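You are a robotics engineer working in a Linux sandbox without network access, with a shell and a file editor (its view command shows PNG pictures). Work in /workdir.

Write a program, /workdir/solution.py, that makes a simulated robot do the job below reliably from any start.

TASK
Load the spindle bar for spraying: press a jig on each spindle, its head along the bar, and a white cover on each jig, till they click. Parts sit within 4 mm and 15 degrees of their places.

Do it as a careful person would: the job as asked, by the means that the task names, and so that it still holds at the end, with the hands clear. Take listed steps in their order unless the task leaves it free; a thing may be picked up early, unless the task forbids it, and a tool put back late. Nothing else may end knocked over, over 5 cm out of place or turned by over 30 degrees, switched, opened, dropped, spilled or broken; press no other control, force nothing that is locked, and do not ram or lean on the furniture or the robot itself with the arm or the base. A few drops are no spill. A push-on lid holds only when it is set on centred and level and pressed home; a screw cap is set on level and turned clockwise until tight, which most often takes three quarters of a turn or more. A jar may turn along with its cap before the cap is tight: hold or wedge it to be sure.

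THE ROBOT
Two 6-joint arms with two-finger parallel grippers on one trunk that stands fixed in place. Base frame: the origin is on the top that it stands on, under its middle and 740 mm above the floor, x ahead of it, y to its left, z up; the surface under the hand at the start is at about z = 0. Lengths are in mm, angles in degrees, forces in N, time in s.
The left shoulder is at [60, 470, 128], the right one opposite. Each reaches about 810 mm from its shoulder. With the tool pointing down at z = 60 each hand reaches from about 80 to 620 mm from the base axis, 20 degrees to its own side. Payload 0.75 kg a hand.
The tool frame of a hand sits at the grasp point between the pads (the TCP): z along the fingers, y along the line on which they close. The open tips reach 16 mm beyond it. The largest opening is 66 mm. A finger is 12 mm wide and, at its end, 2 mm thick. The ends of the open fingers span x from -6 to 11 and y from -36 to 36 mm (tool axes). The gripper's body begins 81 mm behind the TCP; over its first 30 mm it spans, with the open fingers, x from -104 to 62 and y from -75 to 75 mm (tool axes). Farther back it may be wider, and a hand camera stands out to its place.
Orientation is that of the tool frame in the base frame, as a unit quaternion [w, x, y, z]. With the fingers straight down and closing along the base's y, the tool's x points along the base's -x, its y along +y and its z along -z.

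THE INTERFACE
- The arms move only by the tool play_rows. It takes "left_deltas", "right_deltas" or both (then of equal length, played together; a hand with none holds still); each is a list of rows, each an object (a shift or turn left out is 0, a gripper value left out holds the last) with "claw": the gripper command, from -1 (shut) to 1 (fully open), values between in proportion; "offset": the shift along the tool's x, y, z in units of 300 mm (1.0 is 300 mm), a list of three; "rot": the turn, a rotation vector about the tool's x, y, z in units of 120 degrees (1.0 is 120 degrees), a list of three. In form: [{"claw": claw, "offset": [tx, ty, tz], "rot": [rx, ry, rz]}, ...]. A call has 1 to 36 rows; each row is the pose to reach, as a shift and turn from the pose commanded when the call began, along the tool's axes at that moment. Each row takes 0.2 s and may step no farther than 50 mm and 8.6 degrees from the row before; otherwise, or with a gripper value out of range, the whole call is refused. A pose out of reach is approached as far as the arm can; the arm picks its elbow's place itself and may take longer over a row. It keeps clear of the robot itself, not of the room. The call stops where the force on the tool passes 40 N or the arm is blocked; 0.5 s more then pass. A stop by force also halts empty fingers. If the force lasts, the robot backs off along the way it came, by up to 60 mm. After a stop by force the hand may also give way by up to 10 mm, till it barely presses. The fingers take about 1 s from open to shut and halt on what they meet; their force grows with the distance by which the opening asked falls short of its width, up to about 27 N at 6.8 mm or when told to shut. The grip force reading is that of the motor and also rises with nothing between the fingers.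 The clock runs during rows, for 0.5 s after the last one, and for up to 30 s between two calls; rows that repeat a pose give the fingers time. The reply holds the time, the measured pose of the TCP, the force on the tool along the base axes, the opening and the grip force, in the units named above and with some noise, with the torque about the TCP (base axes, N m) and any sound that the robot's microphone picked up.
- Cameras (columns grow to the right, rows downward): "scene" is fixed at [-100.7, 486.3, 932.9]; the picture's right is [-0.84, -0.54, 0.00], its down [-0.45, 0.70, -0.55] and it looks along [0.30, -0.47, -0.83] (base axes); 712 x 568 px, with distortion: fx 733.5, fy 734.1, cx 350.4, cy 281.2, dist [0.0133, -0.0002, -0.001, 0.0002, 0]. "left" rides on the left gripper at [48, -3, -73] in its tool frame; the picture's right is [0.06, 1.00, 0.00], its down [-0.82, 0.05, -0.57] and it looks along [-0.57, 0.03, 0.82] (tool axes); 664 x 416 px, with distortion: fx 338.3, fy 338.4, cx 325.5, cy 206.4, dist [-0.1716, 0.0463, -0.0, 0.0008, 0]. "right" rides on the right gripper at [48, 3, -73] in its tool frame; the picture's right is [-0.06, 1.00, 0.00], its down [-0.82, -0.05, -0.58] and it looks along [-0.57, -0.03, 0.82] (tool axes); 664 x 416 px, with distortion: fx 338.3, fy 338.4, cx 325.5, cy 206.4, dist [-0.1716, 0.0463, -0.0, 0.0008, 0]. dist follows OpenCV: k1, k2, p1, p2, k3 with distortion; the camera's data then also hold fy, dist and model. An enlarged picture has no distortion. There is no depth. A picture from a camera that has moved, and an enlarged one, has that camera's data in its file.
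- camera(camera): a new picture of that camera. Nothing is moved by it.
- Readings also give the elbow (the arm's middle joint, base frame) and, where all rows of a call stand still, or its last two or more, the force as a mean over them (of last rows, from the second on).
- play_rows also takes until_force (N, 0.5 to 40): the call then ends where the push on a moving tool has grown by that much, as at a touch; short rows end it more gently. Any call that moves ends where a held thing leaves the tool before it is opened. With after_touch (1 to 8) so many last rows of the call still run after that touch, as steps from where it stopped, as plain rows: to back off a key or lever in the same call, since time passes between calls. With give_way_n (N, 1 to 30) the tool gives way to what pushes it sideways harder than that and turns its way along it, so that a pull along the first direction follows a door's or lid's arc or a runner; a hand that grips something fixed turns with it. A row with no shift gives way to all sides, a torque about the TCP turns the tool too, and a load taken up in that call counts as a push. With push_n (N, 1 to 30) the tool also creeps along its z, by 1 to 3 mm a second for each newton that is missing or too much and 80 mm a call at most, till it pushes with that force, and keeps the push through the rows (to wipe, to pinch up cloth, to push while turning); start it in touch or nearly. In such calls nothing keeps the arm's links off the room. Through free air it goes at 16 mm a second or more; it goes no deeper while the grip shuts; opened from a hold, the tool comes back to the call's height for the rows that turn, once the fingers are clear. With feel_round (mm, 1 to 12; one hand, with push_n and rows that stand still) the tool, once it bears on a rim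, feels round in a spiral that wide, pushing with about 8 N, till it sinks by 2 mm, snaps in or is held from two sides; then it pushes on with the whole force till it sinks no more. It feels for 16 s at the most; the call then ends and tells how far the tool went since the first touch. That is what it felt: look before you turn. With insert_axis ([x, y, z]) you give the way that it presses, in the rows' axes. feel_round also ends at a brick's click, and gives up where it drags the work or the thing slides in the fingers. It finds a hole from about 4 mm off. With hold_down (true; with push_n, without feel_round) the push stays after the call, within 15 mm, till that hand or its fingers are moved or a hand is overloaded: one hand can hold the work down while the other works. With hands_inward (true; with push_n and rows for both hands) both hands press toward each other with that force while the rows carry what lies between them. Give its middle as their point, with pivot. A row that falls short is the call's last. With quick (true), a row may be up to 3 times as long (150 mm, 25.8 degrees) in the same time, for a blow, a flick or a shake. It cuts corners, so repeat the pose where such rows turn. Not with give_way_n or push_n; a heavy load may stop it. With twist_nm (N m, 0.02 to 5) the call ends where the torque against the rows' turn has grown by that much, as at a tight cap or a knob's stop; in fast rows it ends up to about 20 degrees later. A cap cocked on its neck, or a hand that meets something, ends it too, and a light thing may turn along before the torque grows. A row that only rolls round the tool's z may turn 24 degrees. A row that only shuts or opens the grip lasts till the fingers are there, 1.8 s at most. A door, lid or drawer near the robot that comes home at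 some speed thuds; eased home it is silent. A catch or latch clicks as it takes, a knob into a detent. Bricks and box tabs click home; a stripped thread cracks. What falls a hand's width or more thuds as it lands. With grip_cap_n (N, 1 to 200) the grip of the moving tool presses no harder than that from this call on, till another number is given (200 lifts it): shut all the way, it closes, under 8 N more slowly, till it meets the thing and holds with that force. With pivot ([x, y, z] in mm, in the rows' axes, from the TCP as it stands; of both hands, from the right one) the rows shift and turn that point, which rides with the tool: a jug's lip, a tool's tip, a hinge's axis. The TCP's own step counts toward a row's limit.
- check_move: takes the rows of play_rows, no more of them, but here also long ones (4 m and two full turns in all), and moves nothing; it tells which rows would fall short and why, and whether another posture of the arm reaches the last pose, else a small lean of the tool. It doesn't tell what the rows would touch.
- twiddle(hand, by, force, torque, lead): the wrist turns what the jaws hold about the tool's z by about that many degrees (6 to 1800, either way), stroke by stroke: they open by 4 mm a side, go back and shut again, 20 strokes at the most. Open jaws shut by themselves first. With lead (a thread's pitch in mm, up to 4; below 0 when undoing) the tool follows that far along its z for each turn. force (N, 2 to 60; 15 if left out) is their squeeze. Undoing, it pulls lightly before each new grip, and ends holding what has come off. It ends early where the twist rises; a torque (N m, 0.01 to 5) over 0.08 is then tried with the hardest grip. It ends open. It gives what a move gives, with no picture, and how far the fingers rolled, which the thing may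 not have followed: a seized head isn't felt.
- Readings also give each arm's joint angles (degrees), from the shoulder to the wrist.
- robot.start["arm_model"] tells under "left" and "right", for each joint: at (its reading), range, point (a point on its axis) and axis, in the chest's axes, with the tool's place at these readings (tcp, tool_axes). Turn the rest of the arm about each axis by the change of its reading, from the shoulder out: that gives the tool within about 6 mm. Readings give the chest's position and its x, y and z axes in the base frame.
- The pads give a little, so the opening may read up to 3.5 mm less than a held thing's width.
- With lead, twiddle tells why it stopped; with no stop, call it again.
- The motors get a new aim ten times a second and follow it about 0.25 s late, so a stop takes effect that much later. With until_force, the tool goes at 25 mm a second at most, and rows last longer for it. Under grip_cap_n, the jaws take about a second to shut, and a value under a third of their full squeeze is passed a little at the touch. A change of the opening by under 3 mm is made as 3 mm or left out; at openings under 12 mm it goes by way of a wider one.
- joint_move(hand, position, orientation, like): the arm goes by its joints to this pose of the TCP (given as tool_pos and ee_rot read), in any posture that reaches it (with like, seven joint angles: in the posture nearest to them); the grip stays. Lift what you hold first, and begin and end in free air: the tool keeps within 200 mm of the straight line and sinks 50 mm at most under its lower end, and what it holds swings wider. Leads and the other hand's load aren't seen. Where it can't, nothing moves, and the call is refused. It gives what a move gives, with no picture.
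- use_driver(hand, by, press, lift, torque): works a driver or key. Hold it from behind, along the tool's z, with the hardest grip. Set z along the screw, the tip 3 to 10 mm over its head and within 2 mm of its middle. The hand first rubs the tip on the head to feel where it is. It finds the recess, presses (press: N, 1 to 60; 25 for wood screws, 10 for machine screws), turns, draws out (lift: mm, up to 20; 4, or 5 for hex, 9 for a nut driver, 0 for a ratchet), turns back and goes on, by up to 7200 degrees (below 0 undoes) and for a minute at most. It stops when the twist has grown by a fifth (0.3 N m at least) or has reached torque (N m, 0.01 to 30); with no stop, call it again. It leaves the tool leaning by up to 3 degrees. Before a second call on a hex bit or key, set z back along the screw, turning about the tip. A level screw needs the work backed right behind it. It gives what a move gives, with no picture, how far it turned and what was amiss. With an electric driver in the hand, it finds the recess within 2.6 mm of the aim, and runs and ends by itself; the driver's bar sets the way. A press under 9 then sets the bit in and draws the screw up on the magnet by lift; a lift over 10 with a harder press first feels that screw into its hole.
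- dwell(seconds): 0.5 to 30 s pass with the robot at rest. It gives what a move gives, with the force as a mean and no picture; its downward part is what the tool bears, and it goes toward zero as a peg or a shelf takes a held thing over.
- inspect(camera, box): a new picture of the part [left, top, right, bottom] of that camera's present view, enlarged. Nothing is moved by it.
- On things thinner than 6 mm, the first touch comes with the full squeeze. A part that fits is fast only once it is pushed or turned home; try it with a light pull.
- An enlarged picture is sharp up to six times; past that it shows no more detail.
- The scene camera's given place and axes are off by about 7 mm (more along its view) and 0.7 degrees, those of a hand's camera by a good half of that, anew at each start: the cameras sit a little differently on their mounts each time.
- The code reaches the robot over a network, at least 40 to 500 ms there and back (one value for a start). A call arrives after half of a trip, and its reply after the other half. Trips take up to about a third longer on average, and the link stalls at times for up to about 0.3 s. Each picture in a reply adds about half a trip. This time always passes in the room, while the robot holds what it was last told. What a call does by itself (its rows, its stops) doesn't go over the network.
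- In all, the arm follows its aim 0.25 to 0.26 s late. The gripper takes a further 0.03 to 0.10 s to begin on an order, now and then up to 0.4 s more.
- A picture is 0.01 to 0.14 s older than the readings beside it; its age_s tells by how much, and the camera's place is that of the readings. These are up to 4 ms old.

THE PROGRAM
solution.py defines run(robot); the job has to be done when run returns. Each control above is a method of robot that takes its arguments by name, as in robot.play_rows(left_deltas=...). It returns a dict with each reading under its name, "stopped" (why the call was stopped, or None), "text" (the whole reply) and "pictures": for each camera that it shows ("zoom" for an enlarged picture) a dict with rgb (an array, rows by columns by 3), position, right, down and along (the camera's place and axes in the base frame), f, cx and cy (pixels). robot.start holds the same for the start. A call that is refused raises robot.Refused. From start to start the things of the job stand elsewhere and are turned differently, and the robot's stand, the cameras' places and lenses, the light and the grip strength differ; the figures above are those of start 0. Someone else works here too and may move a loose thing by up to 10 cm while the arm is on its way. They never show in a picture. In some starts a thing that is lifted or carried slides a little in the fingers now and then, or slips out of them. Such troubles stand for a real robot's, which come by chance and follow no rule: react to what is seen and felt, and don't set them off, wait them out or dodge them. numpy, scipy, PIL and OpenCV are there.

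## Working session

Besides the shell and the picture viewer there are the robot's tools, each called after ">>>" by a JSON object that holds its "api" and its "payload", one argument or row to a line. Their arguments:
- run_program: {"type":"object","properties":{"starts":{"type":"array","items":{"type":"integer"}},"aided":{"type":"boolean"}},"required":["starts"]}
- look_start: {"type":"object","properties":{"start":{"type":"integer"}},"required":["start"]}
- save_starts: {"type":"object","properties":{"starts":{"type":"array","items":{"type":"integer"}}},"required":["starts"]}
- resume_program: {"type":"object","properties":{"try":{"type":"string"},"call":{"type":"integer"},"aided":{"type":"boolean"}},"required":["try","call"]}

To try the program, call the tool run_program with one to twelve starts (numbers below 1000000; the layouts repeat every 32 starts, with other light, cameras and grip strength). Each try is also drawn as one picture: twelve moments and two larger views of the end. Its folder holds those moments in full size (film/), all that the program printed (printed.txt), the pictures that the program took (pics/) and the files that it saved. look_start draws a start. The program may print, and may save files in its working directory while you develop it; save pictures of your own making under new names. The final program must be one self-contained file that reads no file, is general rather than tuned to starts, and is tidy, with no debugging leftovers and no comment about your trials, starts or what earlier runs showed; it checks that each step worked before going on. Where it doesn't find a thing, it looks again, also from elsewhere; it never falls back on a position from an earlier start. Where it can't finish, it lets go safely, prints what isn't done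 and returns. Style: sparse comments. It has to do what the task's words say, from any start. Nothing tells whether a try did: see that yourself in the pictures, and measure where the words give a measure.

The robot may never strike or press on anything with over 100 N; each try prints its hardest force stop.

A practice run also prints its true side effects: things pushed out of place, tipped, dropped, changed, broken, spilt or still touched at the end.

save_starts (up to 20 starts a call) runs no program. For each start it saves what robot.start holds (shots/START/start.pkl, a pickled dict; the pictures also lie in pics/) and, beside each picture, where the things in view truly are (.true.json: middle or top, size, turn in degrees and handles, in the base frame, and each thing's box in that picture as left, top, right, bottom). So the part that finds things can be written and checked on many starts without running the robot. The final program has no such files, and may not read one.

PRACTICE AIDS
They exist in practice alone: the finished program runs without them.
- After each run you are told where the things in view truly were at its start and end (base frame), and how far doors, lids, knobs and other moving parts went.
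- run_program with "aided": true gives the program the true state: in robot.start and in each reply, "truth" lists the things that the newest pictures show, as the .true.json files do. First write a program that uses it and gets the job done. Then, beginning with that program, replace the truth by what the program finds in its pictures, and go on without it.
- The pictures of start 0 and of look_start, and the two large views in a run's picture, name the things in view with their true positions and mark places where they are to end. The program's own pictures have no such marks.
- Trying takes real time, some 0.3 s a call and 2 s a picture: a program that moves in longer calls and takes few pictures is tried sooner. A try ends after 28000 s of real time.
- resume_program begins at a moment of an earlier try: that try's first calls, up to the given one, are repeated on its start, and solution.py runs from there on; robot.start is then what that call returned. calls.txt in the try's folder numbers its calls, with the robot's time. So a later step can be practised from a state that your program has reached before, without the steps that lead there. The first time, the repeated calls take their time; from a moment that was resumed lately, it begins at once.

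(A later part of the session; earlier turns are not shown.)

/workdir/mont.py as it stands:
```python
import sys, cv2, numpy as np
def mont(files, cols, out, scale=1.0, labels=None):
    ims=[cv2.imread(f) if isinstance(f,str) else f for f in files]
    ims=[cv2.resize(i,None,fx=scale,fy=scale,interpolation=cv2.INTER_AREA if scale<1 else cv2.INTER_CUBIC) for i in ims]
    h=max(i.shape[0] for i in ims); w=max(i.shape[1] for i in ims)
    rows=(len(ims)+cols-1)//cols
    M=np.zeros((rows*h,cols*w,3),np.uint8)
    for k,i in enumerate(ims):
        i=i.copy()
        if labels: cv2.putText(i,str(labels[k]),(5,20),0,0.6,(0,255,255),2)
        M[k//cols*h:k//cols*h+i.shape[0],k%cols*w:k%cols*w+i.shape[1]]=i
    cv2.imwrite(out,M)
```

```bash
cd /workdir && cat src/e_scene.py src/f_arm.py src/g_plan.py
```

```text
# ---------------------------------------------------------------- the scene

STAND = np.vstack([refine(lathe([(50, 0), (50, 60), (35, 110), (30, 420)]), 9).reshape(-1, 3)] + [
    refine(lathe([(105, 0), (105, 22), (72, 22), (72, 90), (60, 170)], *SHOULDER[side][:2]), 9).reshape(-1, 3) for side in SIDES])
WORK_LOW, WORK_HIGH = (0, -500, -9), (600, 540, 108)


class Part:
    def __init__(self, shape, T):
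        self.shape, self.pose = shape, T
        self.pin = None         # the spindle that it is on
        self.home = False       # whether it has clicked there
        self.failures = 0

    @property
    def centre(self):
        return apply(self.pose, self.shape.centre)

    @property
    def points(self):
        return apply(self.pose, self.shape.points)


class Scene:
    def __init__(self):
        self.bar = self.rack = self.tray = self.leaflet = None
        self.parts = []

    def of(self, shape):
        return [part for part in self.parts if part.shape is shape]

    def on_pin(self, shape, pin):
        return next((part for part in self.of(shape) if part.pin == pin), None)

    def seat(self, pin):
        """The pose of a jig that is home on this spindle."""
        return self.bar @ shift(PINS[pin], 0, SEAT_HEIGHT)

    def cloud(self, *without):
        """Surface points of all that a hand must keep clear of, apart from the table."""
        points = [STAND] + [part.points for part in self.parts if part not in without]
        if self.bar is not None:
            tent = (LEAFLET.points - LEAFLET.centre) * [1.03, 1.08, 1.04] + LEAFLET.centre
            points += [apply(self.bar, BAR.points), apply(self.rack, RACK.points), apply(self.tray, TRAY.points), apply(self.leaflet, tent)]
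        return np.vstack(points).astype(np.float32)

    def read(self, views):
        """Finds the fixtures and all loose parts. Parts on spindles stay as they are known."""
        volume = Volume(views, WORK_LOW, WORK_HIGH)
        if self.bar is None:
            for name, shape, colour, height in (("bar", BAR, GREY, 16), ("rack", RACK, WHITE, 30)):
                T = find_fixture(shape, volume, colour, height, (-1, 0, 1))
                setattr(self, name, fit(shape, T, best_views(shape, T, views, 12), UPRIGHT)[0])
        self.tray = find_fixture(TRAY, volume, PALE, 7)
        T = find_fixture(LEAFLET, volume, WHITE, 3)
        near = best_views(LEAFLET, T, views, 14)
        self.leaflet = max((fit(LEAFLET, T @ shift(0, y, 0), near, UPRIGHT) for y in (0, 7, 14)), key=lambda found: found[1])[0]

        self.parts = [part for part in self.parts if part.pin is not None]
        for colour in (ORANGE, WHITE):
            volume.erase(colour, lambda points: self.in_leaflet(points, 0.5 if colour == WHITE else -0.3))
            for part in self.parts:
                volume.erase(colour, lambda points: part.shape.distance(apply(inv(part.pose), points)) < 13)
        volume.erase(WHITE, self.in_rack)
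        for shape in (JIG, COVER):
            self.parts += [Part(shape, T) for T, _ in find_parts(shape, volume, views, 6 - len(self.of(shape)))]

    def in_leaflet(self, points, slope):
        x, y, z = apply(inv(self.leaflet), points).T
        return (np.abs(x) < 212 + np.maximum(0, slope * z - 0.5 * y)) & (y < 4 + slope * z)

    def in_rack(self, points):
        x, y, z = apply(inv(self.rack), points).T
        return (np.abs(x) < np.where(z < 15, 158, 139)) & (np.abs(y) < 24) & (z < 48)

    def level(self):
        """Moves everything so that the table is at z = 0, and returns that move."""
        feet = [apply(self.bar, [x, 0, 0]) for x in (-200, 0, 200)] + [apply(self.rack, [x, 0, 0]) for x in (-100, 100)]
        lying = [part.points for part in self.parts if abs(part.pose[2, 2]) < 0.12 and abs(part.pose[2, 0]) < 0.08]
        feet = np.array(feet + [[*points.mean(0)[:2], points[:, 2].min()] for points in lying])
        A, plane = np.c_[feet[:, :2], np.ones(len(feet))], np.array([0, 0, self.bar[2, 3]])
        for tolerance in (4, 2, 1, 1):
            weight = 1 / (1 + ((A @ plane - feet[:, 2]) / tolerance) ** 2) ** 2
            plane = np.linalg.solve(A.T @ (A * weight[:, None]) + np.diag([1e4, 1e4, 0]), A.T @ (weight * feet[:, 2]))
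        move = pose(rot(np.degrees([-plane[1], plane[0], 0])), [0, 0, -plane[2]])
        self.bar, self.rack, self.leaflet = move @ self.bar, move @ self.rack, move @ self.leaflet
        for part in self.parts:
            part.pose = move @ part.pose
        return move


def table_clearance(poses, opening):
    """Height of the hand's lowest point; the gripper's body counts as 6 mm larger."""
    corners = hand_corners(opening)
    heights = poses[..., 2, :3] @ corners.T + poses[..., 2, 3:]
    return (heights - 6 * (corners[:, 2] < -60)).min(-1)


def clearance(T, opening, cloud, held=None, limit=15.0):
    """Distance of the hand at T, and of a held (shape, pose in the hand), from the cloud."""
    local = (cloud - T[:3, 3].astype(np.float32)) @ T[:3, :3].astype(np.float32)
    x, y, z = local.T
    least = limit
    near = local[(np.abs(x) < 28 + limit) & (np.abs(y) < opening / 2 + 26 + limit) & (z < 16 + limit) & (z > -73 - limit)]
    if len(near):
        least = min(least, finger_distance(near, opening).min())
    near = local[(z < limit - 64) & (z > -260) & (np.abs(y) < 81 + limit) & (np.abs(x + 22) < 91 + limit)]
    if len(near):
        least = min(least, body_distance(near).min() - 5)
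    if held is not None:
        shape, in_hand = held
        near = local[(np.abs(local - apply(in_hand, shape.centre).astype(np.float32)) < shape.radius + limit).all(1)]
        if len(near):
            least = min(least, shape.distance(apply(inv(in_hand), near)).min())
    return float(least)


# ---------------------------------------------------------------- arms

MIRROR = np.array([-1, 1, 1, -1, 1, -1])
PARK = np.array([0.0, -30, 100, 0, 100, 0])
# Postures of the left arm from which its camera sees the table from many sides.
SURVEY = np.array([[-12, -28, 116, -8, 90, 56], [-6, -4, 90, -2, 100, 80], [2, 10, 68, -14, 116, 144], [-8, -24, 114, -26, 60, 146],
                   [-70, -2, 104, 56, 34, 120], [-48, 20, 66, -4, 50, 112], [-22, 0, 94, -50, 96, 0], [-74, 34, 42, 40, 90, -96],
                   [-72, -22, 106, -20, 72, -66], [-72, -30, 128, 2, 72, -58], [-70, -28, 124, 0, 66, -116],
                   [-28, -6, 106, -64, 60, -76]], float)
# The command must lead a joint by its sag, and by its friction in the way that it turns.
SAG, FRICTION = np.array([0, -0.85, -0.33, 0, 0.05, 0]), np.array([0.1, 0.6, 0.45, 0.25, 0.25, 0.1])


class Blocked(Exception):
    """A move met something."""


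class Arm:
    """One arm. Joint angles are as the robot reads them; tool poses are the corrected ones."""

    def __init__(self, robot, side, scene):
        self.robot, self.side, self.scene = robot, side, scene
        self.held = None        # (part, its pose in the hand)
        self.model = Model(side, robot.start)
        self.take(robot.start)
        self.command, self.anchored = self.q, False
        self.sag = SAG.copy()

    def take(self, reply):
        w, *xyz = reply[self.side + "_ee_rot"]
        self.q = inverse(self.side, pose(Rotation.from_quat([*xyz, w]).as_matrix(), reply[self.side + "_tool_pos"]))
        self.opening = float(reply[self.side + "_opening"])
        self.force = np.array(reply[self.side + "_force"])
        self.reply = reply

    @property
    def tool(self):
        return self.model.tool(self.q)

    def anchor(self):
        """Makes the commanded pose a known one again."""
        self.command, self.anchored = self.q + self.sag, True
        T = forward(self.side, self.command)[0]
        *xyz, w = Rotation.from_matrix(T[:3, :3]).as_quat().tolist()
        self.take(self.robot.joint_move(hand=self.side, position=T[:3, 3].tolist(), orientation=[w, *xyz]))

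    def play(self, path, opening=None, **options):
        """Plays joint angles as rows. Returns why it stopped, or None."""
        path = list(path)
        while path:
            back = inv(forward(self.side, self.command)[0])
            rows = []
            for q in path[:36]:
                step = back @ forward(self.side, q)[0]
                turn = rotvec(step[:3, :3])
                if rows and (norm(turn) > 115 or norm(step[:3, 3]) > 290):
                    break
                rows.append({"offset": (step[:3, 3] / 300).tolist(), "rot": (turn / 120).tolist()})
                if opening is not None:
                    rows[-1]["claw"] = float(np.clip(opening / 33 - 1, -1, 1))
            self.take(self.robot.play_rows(**{self.side + "_deltas": rows}, **options))
            if self.reply["stopped"] or "push_n" in options:
                self.command, self.anchored = self.q, False
                return self.reply["stopped"]
            self.command, path = path[len(rows) - 1], path[len(rows):]
        return None

    def steps(self, corners, shift_step=40, turn_step=7.5):
        """Rows along straight joint paths from the commanded angles through the corners."""
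        path = [self.command]
        for q in corners:
            fine = np.linspace(path[-1], q, 21)
            poses = forward(self.side, fine)[0]
            moved, turned = gap(poses[1:], poses[:-1])
            count = 20 * max(moved.max() / shift_step, turned.max() / turn_step, np.abs(fine[1] - fine[0]).max() / (1.5 * turn_step))
            path += list(np.linspace(path[-1], q, int(count) + 2)[1:])
        return path[1:]

    def go(self, *corners, opening=None):
        if not self.anchored:
            self.anchor()
        way = corners[-1] - ([self.q] + list(corners))[-2]
        last = corners[-1] + self.sag + FRICTION * np.clip(way, -1, 1)
        stopped = self.play(self.steps([*corners[:-1], last]) + [last], opening)
        if stopped:
            raise Blocked(stopped)

    def look(self):
        return View(self.robot.camera(camera=self.side)["pictures"][self.side], self.model, self.opening)

    def room(self, q):
        """How far these joint angles are from the limits; below 0 where out of reach."""
        spare = np.minimum(q - LIMITS[:, 0], LIMITS[:, 1] - q).min(-1)
        return np.nan_to_num(spare, nan=-99.0)

    def is_free(self, corners, cloud, margin=12.0):
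        """Whether the straight joint paths through the corners keep clear; near the ends it may be tighter."""
        counts = [int(np.abs(b - a) @ [0.7, 0.7, 0.6, 0.3, 0.3, 0.2] + 2) for a, b in zip(corners, corners[1:])]
        q = np.vstack([np.linspace(a, b, n) for a, b, n in zip(corners, corners[1:], counts)])
        poses = self.model.tool(q)
        held = self.held and (self.held[0].shape, self.held[1])
        heights = table_clearance(poses, self.opening)
        if held:
            heights = np.minimum(heights, apply(poses @ held[1], held[0].points[::5])[..., 2].min(1))

        def spare(k):
            return min(heights[k], clearance(poses[k], self.opening, cloud, held))

        moved = np.r_[0, np.cumsum(np.abs(np.diff(q, axis=0)).max(1))]
        needed = np.minimum(margin, np.minimum(spare(0) - 1 + moved, spare(-1) - 1 + moved[-1] - moved))
        return self.room(q[1:]).min() > 0 and all(spare(k) >= needed[k] for k in np.argsort(heights))

    def route(self, start, goal, cloud):
        """Corners of a free joint path, or None."""
        def raised(q, by):
            return q - by * np.array([0, 1, 0.25, 0, 0, 0])

        options = [[]] + [[raised(start, a)] * (a > 0) + [raised(goal, b)] * (b > 0)
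                          for a, b in sorted(itertools.product((0, 8, 18, 32), repeat=2), key=sum)[1:]]
        random = np.random.default_rng(0)
        for _ in range(60):
            ends = [raised(q, random.uniform(0, 35)) + random.normal(0, [5, 0, 8, 8, 8, 10]) for q in (start, goal)]
            options.append([ends[0], (start + goal) / 2 * [1, 0, 0, 1, 0, 1] + PARK, ends[1]] if random.random() < 0.5 else ends)
        return next((via + [goal] for via in options if self.is_free([start, *via, goal], cloud)), None)

    def travel(self, goal, opening=None):
        """Goes through free air to these joint angles."""
        cloud = self.scene.cloud(*(self.held or ())[:1])
        corners = self.route(self.q, goal, cloud[thin_out(cloud, 6)])
        if corners is None:
            raise Blocked("no free way")
        self.go(*corners, opening=opening)

    def park(self):
        self.travel(PARK)

    def glide(self, T, step=8.0, learn=True, **options):
        """Takes the tool straight to T. Returns why it stopped, or None."""
        moved, turned = gap(self.tool, T)
        count = max(2, int(max(moved / step, turned / 4)) + 1)
        path = self.model.solve(blend(self.tool, T, np.arange(1, count + 1) / count))
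        if self.room(path).min() < -4:
            raise Blocked("out of reach")
        rows, reached = [self.command], self.q
        for q in path:
            turning = np.abs(q - reached) > 0.08
            rows.append(np.where(turning, q + self.sag + FRICTION * np.sign(q - reached), rows[-1]))
            reached = np.where(turning, q, reached)
        stopped = self.play(self.steps(rows[1:]), **options)
        if learn and not stopped:
            self.sag += 0.4 * np.clip(path[-1] - self.q, -1, 1) * (rows[-1] != rows[0])
        return stopped

    def settle(self, T, tolerance=1.0, tries=4, point=FINGER_TIP):
        """Corrects the command until this point of the tool rests where T has it."""
        for _ in range(tries):
            if norm(apply(self.tool, point) - apply(T, point)) < tolerance:
                break
            stopped = self.glide(T)
            if stopped:
                raise Blocked(stopped)

    def grip(self, opening, **options):
        self.play([self.command] * 2, opening, **options)


# ---------------------------------------------------------------- grasps

class Grasps:
    """Tool poses in a part's axes, each with the width that it closes on and a cost."""

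    def __init__(self, shape, options):
        kept = []
        for point, approach, closing, beyond, width, cost in options:
            for sign in (1, -1):
                R = np.c_[np.cross(sign * closing, approach), sign * closing, approach]
                T = pose(R, point - R @ (FINGER_TIP - [0, 0, beyond]))
                if clearance(T, width + 8, shape.points[::2]) > 2.5:
                    kept.append((T, width, cost))
        self.poses, self.widths, self.costs = (np.array(column) for column in zip(*kept))


def jig_grasps():
    """Across the socket, from any side and leaning toward or away from the head."""
    for height, roll, lean, depth in itertools.product((18, 26, 32), range(0, 360, 15), (-45, -30, -15, 0, 15, 30, 42, 54), (5, 9)):
        R = spin(2, roll) @ spin(0, lean)
        beyond = (depth - 6 * abs(R[2, 1])) / R[2, 2]
        yield np.array([0, 0, height]), -R[:, 1], R[:, 0], beyond, 12, abs(height - 28) / 8 + 3 * abs(R[1, 0])
```

```bash
cd /workdir && cat exp/base.py exp/e1.py dev/load.py build.py
```

```text
import pickle,glob,time
np.set_printoptions(precision=1,suppress=True,linewidth=200)
OUT=open('log.txt','w')
def log(*a): print(*a,file=OUT,flush=True)
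def setup(robot):
    scene=Scene(); arms=[Arm(robot,s,scene) for s in SIDES]
    c=min((pickle.load(open(f,'rb')) for f in glob.glob('/workdir/cache/*.pkl')),key=lambda c:norm(np.array(c['key'])-robot.start['left_tool_pos']))
    scene.bar,scene.rack,scene.tray,scene.leaflet=c['fix']; scene.parts=[Part(JIG if j else COVER,T) for j,T in c['parts']]
    for a in arms:
        a.model.level=c['level']; a.model.set_errors(c['errors'][a.side]); a.go(PARK)
    return scene,arms
SHOTS=[]
def shot(view,items,rad=None,tag=''):
    shape,T=items[0]; size=400
    c=view.project(apply(T,shape.centre) if rad is None else T[:3,3]); d=norm(view.eye-apply(T,shape.centre)); r=(rad or shape.radius*1.2)*view.model.f/d; k=size/(2*r)
    M=np.array([[k,0,size/2-k*c[0]],[0,k,size/2-k*c[1]]])
    im=cv2.warpAffine(np.ascontiguousarray(view.rgb[...,::-1]),M,(size,size),flags=cv2.INTER_CUBIC)
    for sh,TT in items:
        at,n,al,outer=outline(sh,TT,view,400)
        for p,o in zip(view.project(at)@M[:,:2].T+M[:,2],outer): cv2.circle(im,(int(p[0]*16),int(p[1]*16)),10,(0,255,255) if o else (255,255,0),-1,cv2.LINE_AA,4)
    addshot(im,tag)
def addshot(im,tag):
    cv2.putText(im,f'{len(SHOTS)} {tag}',(4,18),0,.55,(0,0,255),2); SHOTS.append(im)
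    for p in range(0,len(SHOTS),20):
        S=SHOTS[p:p+20]; S=S+[im*0]*(-len(S)%5)
        if p+20>=len(SHOTS): cv2.imwrite(f'shots{p//20}.jpg',np.vstack([np.hstack(S[k:k+5]) for k in range(0,len(S),5)]))
def scenezoom(robot,X,rad=70,tag=''):
    p=robot.start['pictures']['scene']; l=apply(inv(camera_pose(p)),X); u=p['cx']+p['f']*l[0]/l[2]; v=p['cy']+p['f']*l[1]/l[2]; r=rad*p['f']/l[2]
    z=robot.inspect(camera='scene',box=[int(max(0,u-r)),int(max(0,v-r)),int(u+r),int(v+r)])['pictures']['zoom']['rgb']
    addshot(cv2.resize(np.ascontiguousarray(z[...,::-1]),(400,400),interpolation=cv2.INTER_AREA),tag)
def diff(A,B):
    D=inv(A)@B; return np.r_[D[:3,3],rotvec(D[:3,:3])]
def extra(a):
    return [l for l in a.reply['text'].split('\n') if not l.startswith(('left_','right_','chest','left joints','right joints'))]

def stemgrasp(part,lean,h,depth=5):
    R=spin(2,0 if part.pose[2,1]>0 else 180)@spin(0,lean); a=-R[:,1]
    for sg in (1,-1):
        M=np.c_[np.cross(sg*R[:,0],a),sg*R[:,0],a]
        if M[2,0]<0: return pose(M,np.array([0,0,h])-M@(FINGER_TIP-[0,0,(depth-6*abs(R[2,1]))/R[2,2]]))
def pick(arm,scene,part,G,width,**k):
    sh=part.shape; T=part.pose@G; log('pick q',arm.model.solve(T),'clear',clearance(T,width+14,scene.cloud(part)),table_clearance(T,width+14))
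    pre=T@shift(0,0,-40); arm.travel(arm.model.solve(pre),66)
    v=arm.look(); P,sc=fit(sh,part.pose,[v],(1,1,1,1.5,1.5,1.5)); log('pre',diff(part.pose,P),sc); shot(v,[(sh,P)],tag='pre')
    if sc<.5: return False
    part.pose=P; T=P@G; arm.grip(width+14)
    for back in (12,0):
        s=arm.glide(T@shift(0,0,-back),until_force=15); log('glide',s,diff(T@shift(0,0,-back),arm.tool),arm.force); arm.settle(T@shift(0,0,-back))
    log(' settled',diff(T,arm.tool),arm.force)
    arm.grip(0,**k); log('closed',arm.opening,arm.reply[arm.side+'_finger_force'],diff(T,arm.tool),arm.force,extra(arm))
    H=inv(arm.tool)@P
    arm.glide(shift(0,0,50)@arm.tool); v=arm.look(); P,sc=fit(sh,v.tool@H,[v],(4,4,4,3,3,3)); log('inhand',diff(v.tool@H,P),sc,arm.opening); shot(v,[(sh,P)],60,'inhand')
    arm.held=(part,inv(v.tool)@P); return True
def run(robot):
    scene,(L,R)=setup(robot); near=lambda sh,p: min(scene.of(sh),key=lambda a:norm(a.centre[:2]-p))
    for part,pin,lean,mode in ((near(JIG,[191,247]),5,35,0),(near(JIG,[346,251]),4,42,1),(near(JIG,[346,-5]),3,30,2)):
        arm=L
        if not pick(arm,scene,part,stemgrasp(part,lean,26),12): continue
        H=arm.held[1]
        goal=max((scene.seat(pin)@t for t in JIG.twins),key=lambda S:(S@inv(H))[0,2]); T=goal@inv(H)
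        log('insert q',arm.model.solve(T))
        def st(tag): log(tag,diff(goal,arm.tool@H),'F',arm.force,'lead',arm.command-arm.q,arm.opening,extra(arm))
        def pic(tag):
            v=arm.look(); P,sc=fit(JIG,v.tool@H,[v],(4,4,4,3,3,3)); log('inhand',diff(v.tool@H,P),'vs goal',diff(goal,P),sc); shot(v,[(JIG,P),(BAR,scene.bar)],50,tag)
        arm.travel(arm.model.solve(shift(0,0,60)@T)); arm.glide(shift(0,0,43)@T); st('43'); pic('above')
        arm.glide(shift(0,0,38)@T); arm.settle(shift(0,0,38)@T); st('38')
        for z in (34,30,20,10,4):
            s=arm.glide(shift(0,0,z)@T,learn=z>32); st(f'z{z}')
        pic('down')
        if mode==0:
            for z in (0,-4,-8,-12,-16,-20):
                s=arm.glide(shift(0,0,z)@T,learn=False); st(f'z{z}')
                if s or 'click' in arm.reply['text']: break
        else:
            for f in (8,14,20,28):
                arm.play([arm.command]*12,push_n=f,insert_axis=(-arm.tool[2,:3]).tolist()); st(f'push{f}')
                if 'click' in arm.reply['text']: break
        log(arm.reply.keys()); pic('pressed')
        arm.grip(30); st('open'); arm.held=None; part.pose=goal
        arm.glide(arm.tool@shift(0,0,-60),learn=False); log('retreat',arm.command-arm.q); arm.grip(66); v=arm.look(); P,sc=fit(JIG,goal,[v]); log('after',diff(goal,P),sc); shot(v,[(JIG,P),(BAR,scene.bar)],tag='after')
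    L.park()
import pickle,time,sys,glob,json,os
for _f in sorted(glob.glob('/workdir/src/[a-y]_*.py')): exec(compile(open(_f).read(),_f,'exec'))
np.set_printoptions(precision=2,suppress=True,linewidth=200)
sys.path.insert(0,'/workdir')
from mont import mont
def startof(s): return pickle.load(open(f'/workdir/shots/{s}/start.pkl','rb'))
def survey(path):
    start,log=pickle.load(open(path+'/log.pkl','rb'))
    models={s:Model(s,start) for s in SIDES}
    views=[View(p,models[s],o) for s,p,o,t in log]
    return start,log,models,views
def bgr(a): return np.ascontiguousarray(a[...,::-1])
def surveyed(s):
    path=sorted(glob.glob(f'/workdir/runs/00[89]_start{s}'))[-1]
    start,log,models,views=survey(path)
    if os.path.exists(path+'/cal.pkl'):
        for m,e in zip(models.values(),pickle.load(open(path+'/cal.pkl','rb'))): m.set_errors(e)
        for v in views: v.locate()
    else:
        n=calibrate(list(models.values()),views); print(s,'calibrated',n)
        pickle.dump([m.errors for m in models.values()],open(path+'/cal.pkl','wb'))
    truth={}
    for *_,t in log:
        for o in t or []: truth[(o['name'],*np.round(o['centre']))]=o
    return models,views,list(truth.values())
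STARTS=[0,1,2,5,7,8,13,14,20,25,27]
def overlay(shape,T,view,rad=None,size=300,others=(),plainim=False):
    c=view.project(apply(T,shape.centre)); d=norm(view.eye-apply(T,shape.centre)); r=(rad or shape.radius*1.1)*view.model.f/d; k=size/(2*r)
    M=np.array([[k,0,size/2-k*c[0]],[0,k,size/2-k*c[1]]])
    im=cv2.warpAffine(bgr(view.rgb),M,(size,size),flags=cv2.INTER_CUBIC)
    if plainim: return im
    for sh,TT in [(shape,T),*others]:
        at,n,al,outer=outline(sh,TT,view,600)
        for p,o in zip(view.project(at)@M[:,:2].T+M[:,2],outer): cv2.circle(im,(int(p[0]*16),int(p[1]*16)),10,(0,255,255) if o else (255,255,0),-1,cv2.LINE_AA,4)
    return im
def volume(s,views):
    f=f'/tmp/vol{s}.pkl'
    if os.path.exists(f): return pickle.load(open(f,'rb'))
    V=Volume(views,(0,-500,-9),(600,560,105)); pickle.dump(V,open(f,'wb')); return V
import types
def zoomviews(path='/workdir/runs/006_start2',s=2):
    models,_,truth=surveyed(s); out={}
    L=[e for e in pickle.load(open(path+'/log.pkl','rb')) if e[0]=='pic']
    for k,e in enumerate(L):
        if e[2] is None: 
            base=View(e[3],models[e[1]],66.); continue
        p=e[3]; v=View.__new__(View); v.rgb=p['rgb']
        v.pose=base.pose@inv(camera_pose(L[k-1][3]))@camera_pose(p); v.eye=v.pose[:3,3]; v.from_base=inv(v.pose)
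        v.model=types.SimpleNamespace(f=p['f']*base.model.f/base.model.given_f,centre=np.array([p['cx'],p['cy']]))
        yy,xx=np.mgrid[:v.rgb.shape[0],:v.rgb.shape[1]]
        P=apply(v.pose,np.c_[(np.c_[xx.ravel(),yy.ravel()]-v.model.centre)/v.model.f*100,np.full(xx.size,100)])
        v.free=base.shows(base.project(P)).reshape(xx.shape).astype(np.uint8); out[k]=v
    return out
import sys,glob
parts=[open(f).read() for f in sorted(glob.glob('/workdir/src/[a-y]_*.py'))]
parts+=[open(f).read() for f in sys.argv[1:]]
open('/workdir/solution.py','w').write(''.join(parts))
print(sum(p.count('\n') for p in parts),'lines')
```

View /workdir/start0/pics/000_scene.png

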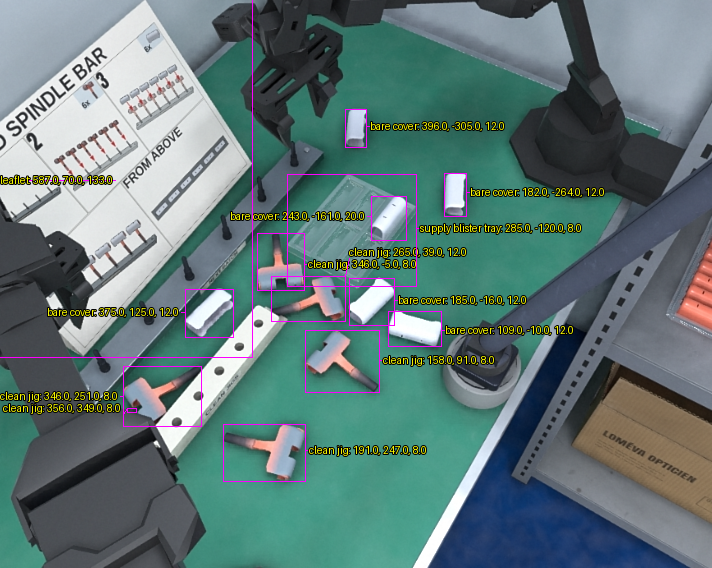

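```bash
cd /workdir && ls runs runs/013_start0 v | head -120; cat runs/013_start0/log.txt | cut -c1-260; python -c "
import json;d=json.load(open('shots/0/pics/000_scene.true.json'));print(json.dumps(d)[:3000])"
```

```text
runs:
003_start25
004_start0
005_start0
005_start2
006_start2
007_start2
008_start0
009_start1
009_start13
009_start14
009_start2
009_start20
009_start25
009_start27
009_start5
009_start7
009_start8
010_start0
011_start0
012_start0
013_start0

runs/013_start0:
calls.txt
film
film.png
log.txt
pics
printed.txt
shots0.jpg
solution.py

v:
a.jpg
a.png
b.png
c.png
m0.png
m12.png
m18.png
m24.png
m30.png
m6.png
pick q [-79.5   1.8 140.5  40.2  50.9  50.7] clear 15.0 2.2028864836227235
pre [ 0.6 -0.8 -0.5 -0.1 -0.1 -0. ] 0.8446716658384763
glide None [ 0.8 -0.4  0.2 -0.2  0.   0.3] [-0.2 -1.   2.3]
glide None [ 0.4 -1.1 -0.8 -0.1  0.1 -0.1] [ 0.  -0.8  1.9]
 settled [-0.5 -0.5  0.3  0.1  0.   0.1] [-0.4 -0.6  0.5]
closed 10.8 27.0 [-0.5 -0.6  0.6  0.  -0.1  0.1] [-0.3 -0.1  2.5] ['clock: 24.7']
inhand [-0.3  0.8 -0.1  1.   1.   0.3] 0.8215537472739545 10.8
insert q [ -43.9    6.8  135.6  100.5   36.6 -134.5]
43 [ 1.7  0.4 40.4  0.3 -0.2 -0. ] F [-0.7 -0.2  1.4] lead [-0.1 -0.2 -0.1  0.1  0.  -0.1] 10.8 ['clock: 34.8']
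inhand [ 0.2  0.2  0.1  0.5 -0.4  0.6] vs goal [ 2.1  0.5 39.9  1.  -0.6  0.5] 0.8689381053058118
38 [ 0.1 -0.9 39.   0.2  0.2  0.2] F [-2.9  2.   0.1] lead [-0.2 -0.  -0.7  0.1  0.7 -0.3] 10.8 ['clock: 40.5']
z34 [ 0.1 -0.1 34.7  0.2 -0.1  0.4] F [ 0.3 -0.3  2.7] lead [-0.1 -0.1  0.4  1.3  0.3 -1. ] 10.8 ['clock: 41.6']
z30 [-0.1  0.1 29.7  0.1 -0.4  0. ] F [ 0.9 -0.6  1. ] lead [ 0.2 -0.2  0.3  1.1 -0.3 -1. ] 10.8 ['clock: 42.6']
z20 [-0.  -0.3 19.4  0.1 -0.   0.1] F [ 1.  -0.6  1.8] lead [-0.  -0.2  0.3  0.8 -0.  -0.5] 10.8 ['clock: 43.7']
z10 [ 0.6 -0.6  9.   0.1 -0.2 -0.1] F [ 0.7 -0.7  2.1] lead [-0.2 -0.2  0.2  0.4  0.7 -0.6] 10.8 ['clock: 45.0']
z4 [-0.  -0.4  4.8 -0.2 -0.2 -0.4] F [ 2.6 -0.4  2.6] lead [-0.3  0.1  0.  -0.1  0.6 -0.3] 10.8 ['clock: 46.1']
inhand [ 0.3  0.5  0.   0.6 -0.6  0.7] vs goal [ 0.   0.4  4.1  0.5 -0.8  0.3] 0.8543406699660421
z0 [-0.6 -1.7  3.4 -0.9  0.3 -0.1] F [-0.2  0.7  9.1] lead [-0.2  0.1 -0.1 -0.5  0.   0.7] 10.8 ['clock: 47.5']
z-4 [-0.8 -1.8  3.2 -1.   0.8  0.5] F [-2.1  3.1 12.4] lead [-0.   0.7 -0.1 -0.5 -0.7  0. ] 10.8 ['clock: 48.6']
z-8 [-0.7 -2.6  2.6 -1.5  0.7  0.3] F [-10.7   5.6  19. ] lead [ 0.1  1.2  0.2  0.6 -0.7 -0.4] 10.8 ['clock: 49.7']
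z-12 [-0.6 -2.3  2.1 -2.   0.7  0. ] F [-13.9   8.   23.5] lead [ 0.2  1.8 -0.2  0.2 -0.9 -0.4] 10.8 ['clock: 50.8', 'heard: snap']
z-16 [-0.6 -2.9  1.7 -2.5  1.1  0.4] F [ 0.8 -0.6  1.5] lead [0. 0. 0. 0. 0. 0.] 10.8 ['clock: 52.3', 'stops so far: 1, the hardest at 41 N', 'stopped in row 3 (left hand): the force on the tool passed its limit at 41 N (the readings are from after the stop); 
dict_keys(['stopped', 'text', 'clock', 'left_tool_pos', 'left_ee_rot', 'left_force', 'left_moment', 'left_opening', 'left_finger_force', 'left_joint angles', 'left_elbow', 'right_tool_pos', 'right_ee_rot', 'right_force', 'right_moment', 'right_opening', 'right
inhand [ 0.8  1.4  0.5  2.4 -1.4  1.3] vs goal [-0.  -1.2  1.9 -0.  -0.3  1.7] 0.8641299386035315
open [ 0.2 -2.6  1.  -2.4  0.9  0.6] F [-1.1  1.1 -0.1] lead [-0.  -0.1 -0.   0.2 -0.1 -0.2] 29.7 ['clock: 54.0', 'stops so far: 1, the hardest at 41 N']
retreat [-0.5 -0.6  0.4 -0.4  0.6 -0.1]
after [ 0.1 -2.2  2.1 -0.3 -0.1  0.2] 0.7932002979729142
pick q [-18.3  16.4 122.5 -52.8  54.  -57. ] clear -11.025764465332031 2.522196963119569
{"time_s": 0.0, "things": [{"name": "clean jig", "centre": [356.0, 349.0, 8.0], "size": [66.0, 20.0, 100.0], "yaw": -166.0, "tilt": 87, "foot_top_z": [-4.0, 21.0], "box": [127, 408, 136, 412]}, {"name": "clean jig", "centre": [158.0, 91.0, 8.0], "size": [66.0, 20.0, 100.0], "yaw": 85.0, "tilt": 87, "foot_top_z": [-4.0, 21.0], "box": [305, 330, 379, 392]}, {"name": "clean jig", "centre": [346.0, -5.0, 8.0], "size": [66.0, 20.0, 100.0], "yaw": -139.0, "tilt": 87, "foot_top_z": [-4.0, 21.0], "box": [257, 233, 304, 290]}, {"name": "clean jig", "centre": [191.0, 247.0, 8.0], "size": [66.0, 20.0, 100.0], "yaw": -73.0, "tilt": 87, "foot_top_z": [-4.0, 21.0], "box": [223, 424, 305, 481]}, {"name": "clean jig",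 "centre": [265.0, 39.0, 12.0], "size": [66.0, 20.0, 100.0], "yaw": -38.0, "tilt": 93, "foot_top_z": [0.0, 24.0], "box": [271, 276, 345, 321]}, {"name": "clean jig", "centre": [346.0, 251.0, 8.0], "size": [66.0, 20.0, 100.0], "yaw": 162.0, "tilt": 87, "foot_top_z": [-4.0, 21.0], "box": [123, 366, 201, 426]}, {"name": "bare cover", "centre": [109.0, -10.0, 12.0], "size": [72.0, 25.0, 31.0], "yaw": -165.0, "tilt": 90, "foot_top_z": [0.0, 25.0], "box": [388, 311, 441, 346]}, {"name": "bare cover", "centre": [375.0, 125.0, 12.0], "size": [72.0, 25.0, 31.0], "yaw": 85.0, "tilt": 90, "foot_top_z": [0.0, 25.0], "box": [185, 289, 233, 337]}, {"name": "bare cover", "centre": [185.0, -16.0, 12.0], "size": [72.0, 25.0, 31.0], "yaw": -99.0, "tilt": 90, "foot_top_z": [0.0, 25.0], "box": [349, 278, 394, 325]}, {"name": "bare cover", "centre": [396.0, -305.0, 12.0], "size": [72.0, 25.0, 31.0], "yaw": 118.0, "tilt": 90, "foot_top_z": [0.0, 25.0], "box": [345, 109, 366, 147]}, {"name": "bare cover", "centre": [182.0, -264.0, 12.0], "size": [72.0, 25.0, 31.0], "yaw": 116.0, "tilt": 90, "foot_top_z": [0.0, 25.0], "box": [444, 173, 466, 216]}, {"name": "bare cover", "centre": [243.0, -161.0, 20.0], "size": [72.0, 25.0, 31.0], "yaw": -90.0, "tilt": 0, "foot_top_z": [4.0, 35.0], "box": [371, 196, 406, 240]}, {"name": "supply blister tray", "centre": [285.0, -120.0, 8.0], "size": [177.0, 133.0, 15.0], "yaw": -90.0, "tilt": 0, "foot_top_z": [0.0, 15.0], "box": [287, 174, 416, 286]}, {"name": "leaflet", "centre": [587.0, 70.0, 133.0], "size": [420.0, 193.0, 265.0], "yaw": -87.0, "tilt": 0, "foot_top_z": [0.0, 265.0], "box": [-15, -1, 252, 357]}]}
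```

View /workdir/runs/013_start0/shots0.jpg

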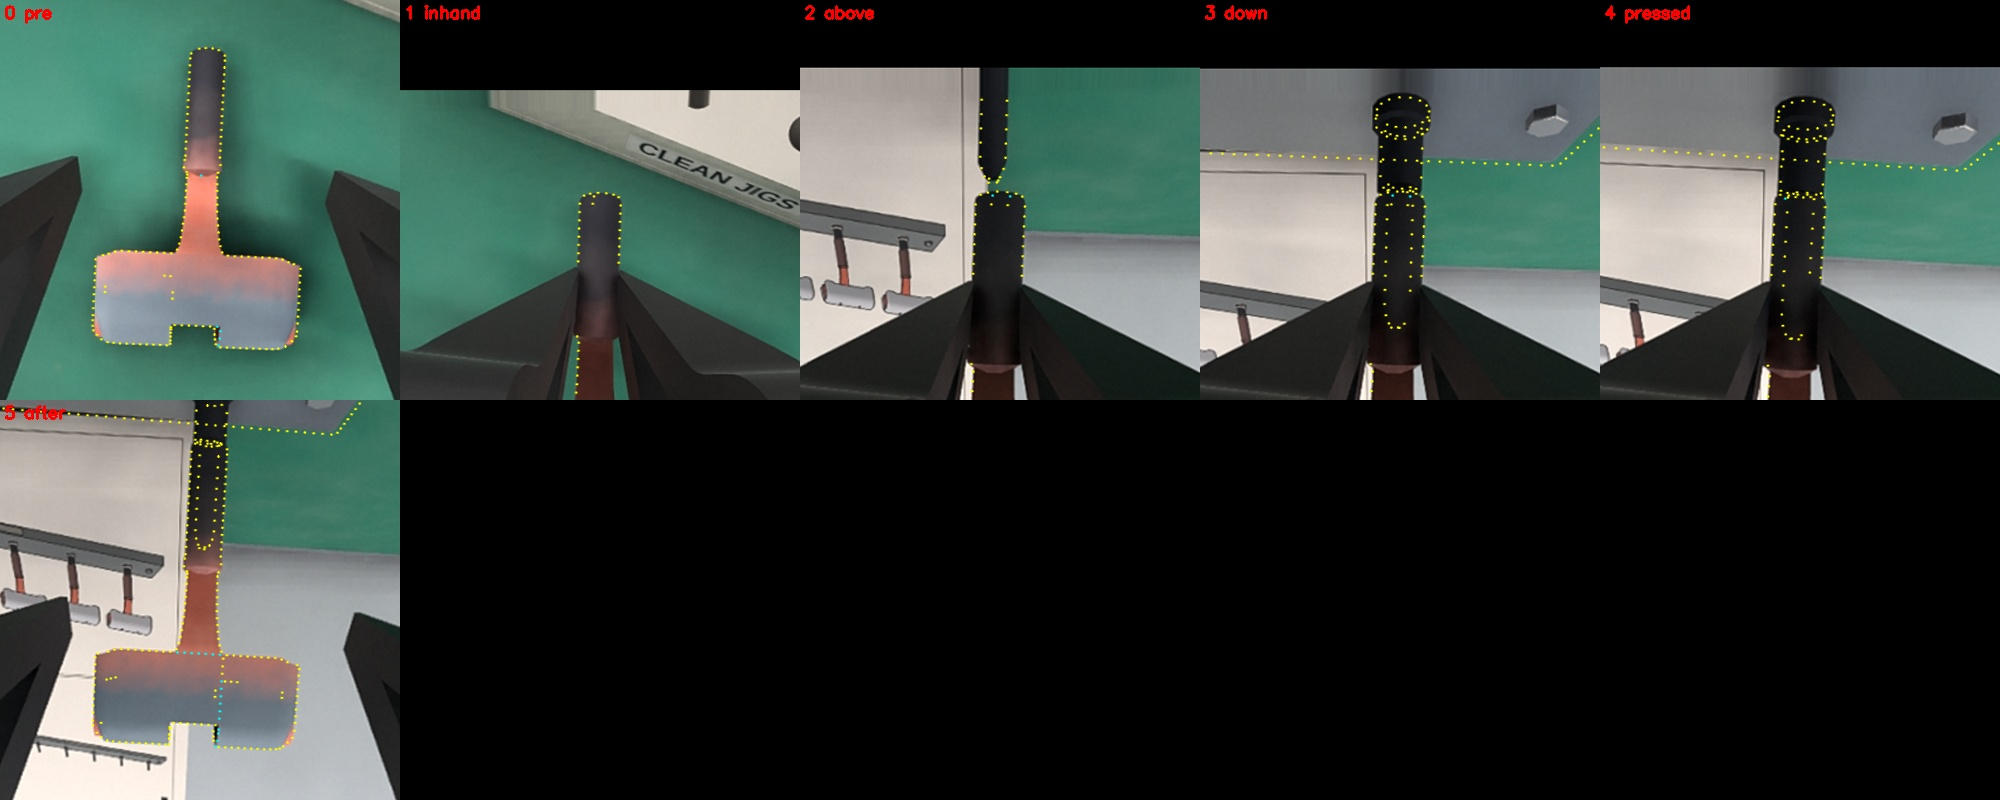

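```bash
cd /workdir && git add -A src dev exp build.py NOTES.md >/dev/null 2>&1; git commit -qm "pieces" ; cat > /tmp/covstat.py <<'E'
import json,glob,collections
import numpy as np
for s in range(32):
    seen={}
    for f in glob.glob(f'/workdir/shots/{s}/pics/*.true.json'):
        for o in json.load(open(f))['things']: seen[(o['name'],*np.round(o['centre']))]=o
    J=[o for o in seen.values() if 'jig' in o['name'] and 'rack' not in o['name']]; C=[o for o in seen.values() if 'cover' in o['name']]
    print(s,'J',' '.join(f"{int(o['tilt'])}@{int(o['centre'][2])}" for o in J),'| C',' '.join(f"{int(o['tilt'])}@{int(o['centre'][2])}({int(o['centre'][0])},{int(o['centre'][1])})" for o in C))
E
python /tmp/covstat.py
```

```text
0 J 87@8 87@8 87@8 87@8 93@12 87@8 | C 90@12(109,-10) 90@12(375,125) 90@12(185,-16) 90@12(396,-305) 90@12(182,-264) 0@20(243,-161)
1 J 103@19 89@9 87@8 80@15 87@8 87@8 | C 90@12(385,53) 0@20(327,-161) 90@12(302,-289) 90@12(231,-298) 90@12(213,188) 0@20(243,-161)
2 J 99@30 180@50 87@8 87@8 87@8 79@15 | C 90@12(162,57) 90@12(177,-88) 90@12(285,12) 0@20(335,-194) 90@12(219,-227) 0@20(293,-197)
3 J 87@8 87@8 87@8 87@8 87@8 87@8 | C 90@12(272,-297) 90@12(97,-31) 90@12(192,-279) 90@12(340,-325) 90@12(46,-137) 90@12(202,-44)
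4 J 155@47 86@9 91@11 75@19 87@8 87@8 | C 90@12(319,80) 90@12(360,-303) 90@12(69,-222) 90@12(113,-100) 90@12(291,-21) 90@12(155,-291)
5 J 83@15 119@28 87@8 88@9 87@8 87@8 | C 90@12(324,-3) 90@12(34,-210) 90@12(113,52) 90@12(91,-70) 90@12(339,-150) 90@12(175,-315)
6 J 87@8 87@8 87@8 87@8 87@8 87@8 | C 90@12(191,-40) 90@12(124,55) 90@12(276,-6) 90@12(370,14) 90@12(87,-110) 0@20(281,-208)
7 J 87@8 87@8 88@9 87@8 87@8 87@8 | C 90@12(224,206) 90@12(268,-376) 90@12(373,14) 90@12(421,-324) 90@15(299,-8) 90@12(148,-167)
8 J 87@8 87@8 89@9 87@8 0@50 77@18 | C 90@12(114,95) 90@12(477,-297) 90@12(243,0) 90@12(107,-12) 90@12(131,-211) 90@12(215,66)
9 J 87@8 87@8 87@8 87@8 92@11 | C 90@12(366,-290) 90@12(262,26) 0@20(285,-79) 90@12(352,-225) 90@12(146,29) 90@12(106,-82)
10 J 90@10 90@30 90@10 80@15 87@8 87@8 | C 90@12(134,121) 90@12(121,-131) 90@12(128,-39) 90@12(205,17) 90@12(255,-309) 90@12(115,-226)
11 J 87@8 87@8 87@8 87@8 146@44 87@8 | C 90@12(338,-350) 90@12(116,-321) 90@12(66,133) 90@12(222,-26) 0@20(193,-129) 90@12(302,-27)
12 J 87@8 87@8 87@8 87@8 87@8 87@8 | C 0@20(327,-79) 90@12(383,-122) 0@20(285,-79) 90@12(351,-259) 90@12(177,-38) 90@12(152,-151)
13 J 87@8 87@8 87@8 87@8 90@33 87@8 | C 90@12(382,124) 90@12(164,-248) 90@12(296,28) 90@12(141,72) 90@12(438,-266) 0@20(256,-159)
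14 J 87@8 91@10 87@8 90@10 87@8 0@55 | C 90@12(159,87) 90@12(329,34) 90@12(95,-98) 90@12(78,-217) 90@12(168,-11) 90@12(396,-323)
15 J 87@8 79@16 90@10 87@8 87@8 87@8 | C 90@12(389,-227) 90@12(370,21) 90@12(387,133) 90@12(162,-163) 90@12(390,-329) 90@12(271,30)
16 J 87@8 82@13 93@12 87@8 87@8 87@8 | C 0@20(277,-79) 90@12(113,-224) 90@12(334,-82) 90@12(108,133) 90@12(110,-138) 90@12(268,16)
17 J 87@8 87@8 82@22 87@8 87@8 87@8 | C 90@12(106,-216) 90@12(236,13) 90@12(384,-62) 90@12(367,-299) 90@12(131,-112)
18 J 87@8 79@15 87@8 87@8 85@10 87@8 | C 90@12(221,137) 90@12(385,-300) 90@12(296,-286) 90@12(112,-51) 90@12(377,-41) 90@12(220,37)
19 J 90@40 90@10 87@8 86@22 87@8 87@8 | C 90@12(270,-36) 90@12(126,-314) 90@12(224,-332) 90@12(317,116) 90@12(132,-81) 90@12(72,-229)
20 J 124@31 87@8 87@8 93@12 0@55 87@8 | C 90@12(199,-72) 90@12(120,-114) 90@12(204,26) 90@12(388,-92) 90@12(273,-358) 0@20(243,-211)
21 J 87@8 87@8 87@8 87@8 144@43 87@8 | C 90@12(155,61) 90@12(368,-314) 0@20(235,-129) 90@12(133,-25) 90@12(75,186) 90@12(84,-251)
22 J 87@8 52@35 87@8 62@29 87@8 87@8 | C 90@12(251,217) 90@12(197,-11) 90@12(381,-63) 90@12(295,-282) 90@12(351,38) 90@12(232,33)
23 J 87@8 87@8 87@8 87@8 90@10 148@45 | C 0@20(327,-79) 90@12(109,-39) 90@12(391,-151) 90@12(277,4) 90@12(170,-215) 90@12(144,78)
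24 J 87@8 90@10 87@8 87@8 87@8 103@19 | C 90@12(302,-24) 90@12(171,-324) 90@12(56,-156) 90@12(468,-249) 90@12(159,68) 0@20(193,-210)
25 J 87@8 87@8 87@8 103@19 87@8 87@8 | C 90@12(376,-166) 90@12(100,-12) 90@12(332,-308) 0@20(285,-160) 90@17(323,71) 90@12(64,-92)
26 J 87@8 76@18 87@8 87@8 87@8 87@8 | C 90@12(376,-139) 90@12(158,44) 90@12(257,-2) 90@12(410,-265) 90@12(283,-285) 90@12(139,-181)
27 J 87@8 87@8 127@33 87@8 87@8 | C 90@12(185,25) 90@12(384,-108) 90@12(151,-154) 90@12(261,3) 0@20(243,-79) 90@12(375,-281)
28 J 84@29 87@8 87@8 87@8 87@8 87@8 | C 90@12(159,-200) 90@12(360,-24) 90@12(262,-353) 0@20(285,-211) 90@12(144,-91)
29 J 87@8 87@8 87@8 86@10 87@8 87@8 | C 90@12(128,-262) 90@12(244,-342) 90@12(102,-55) 0@20(245,-202) 0@20(202,-121) 0@20(203,-202)
30 J 87@8 90@40 87@8 87@8 87@8 87@8 | C 0@20(327,-79) 90@12(381,-198) 90@12(282,30) 90@12(163,-138) 90@12(139,-33) 90@12(304,-274)
31 J 81@14 87@8 104@19 87@8 90@26 87@8 | C 90@12(330,-56) 90@12(61,-166) 90@12(245,-323) 0@20(235,-210) 90@12(273,-43) 90@12(149,120)bash: git: command not found
```

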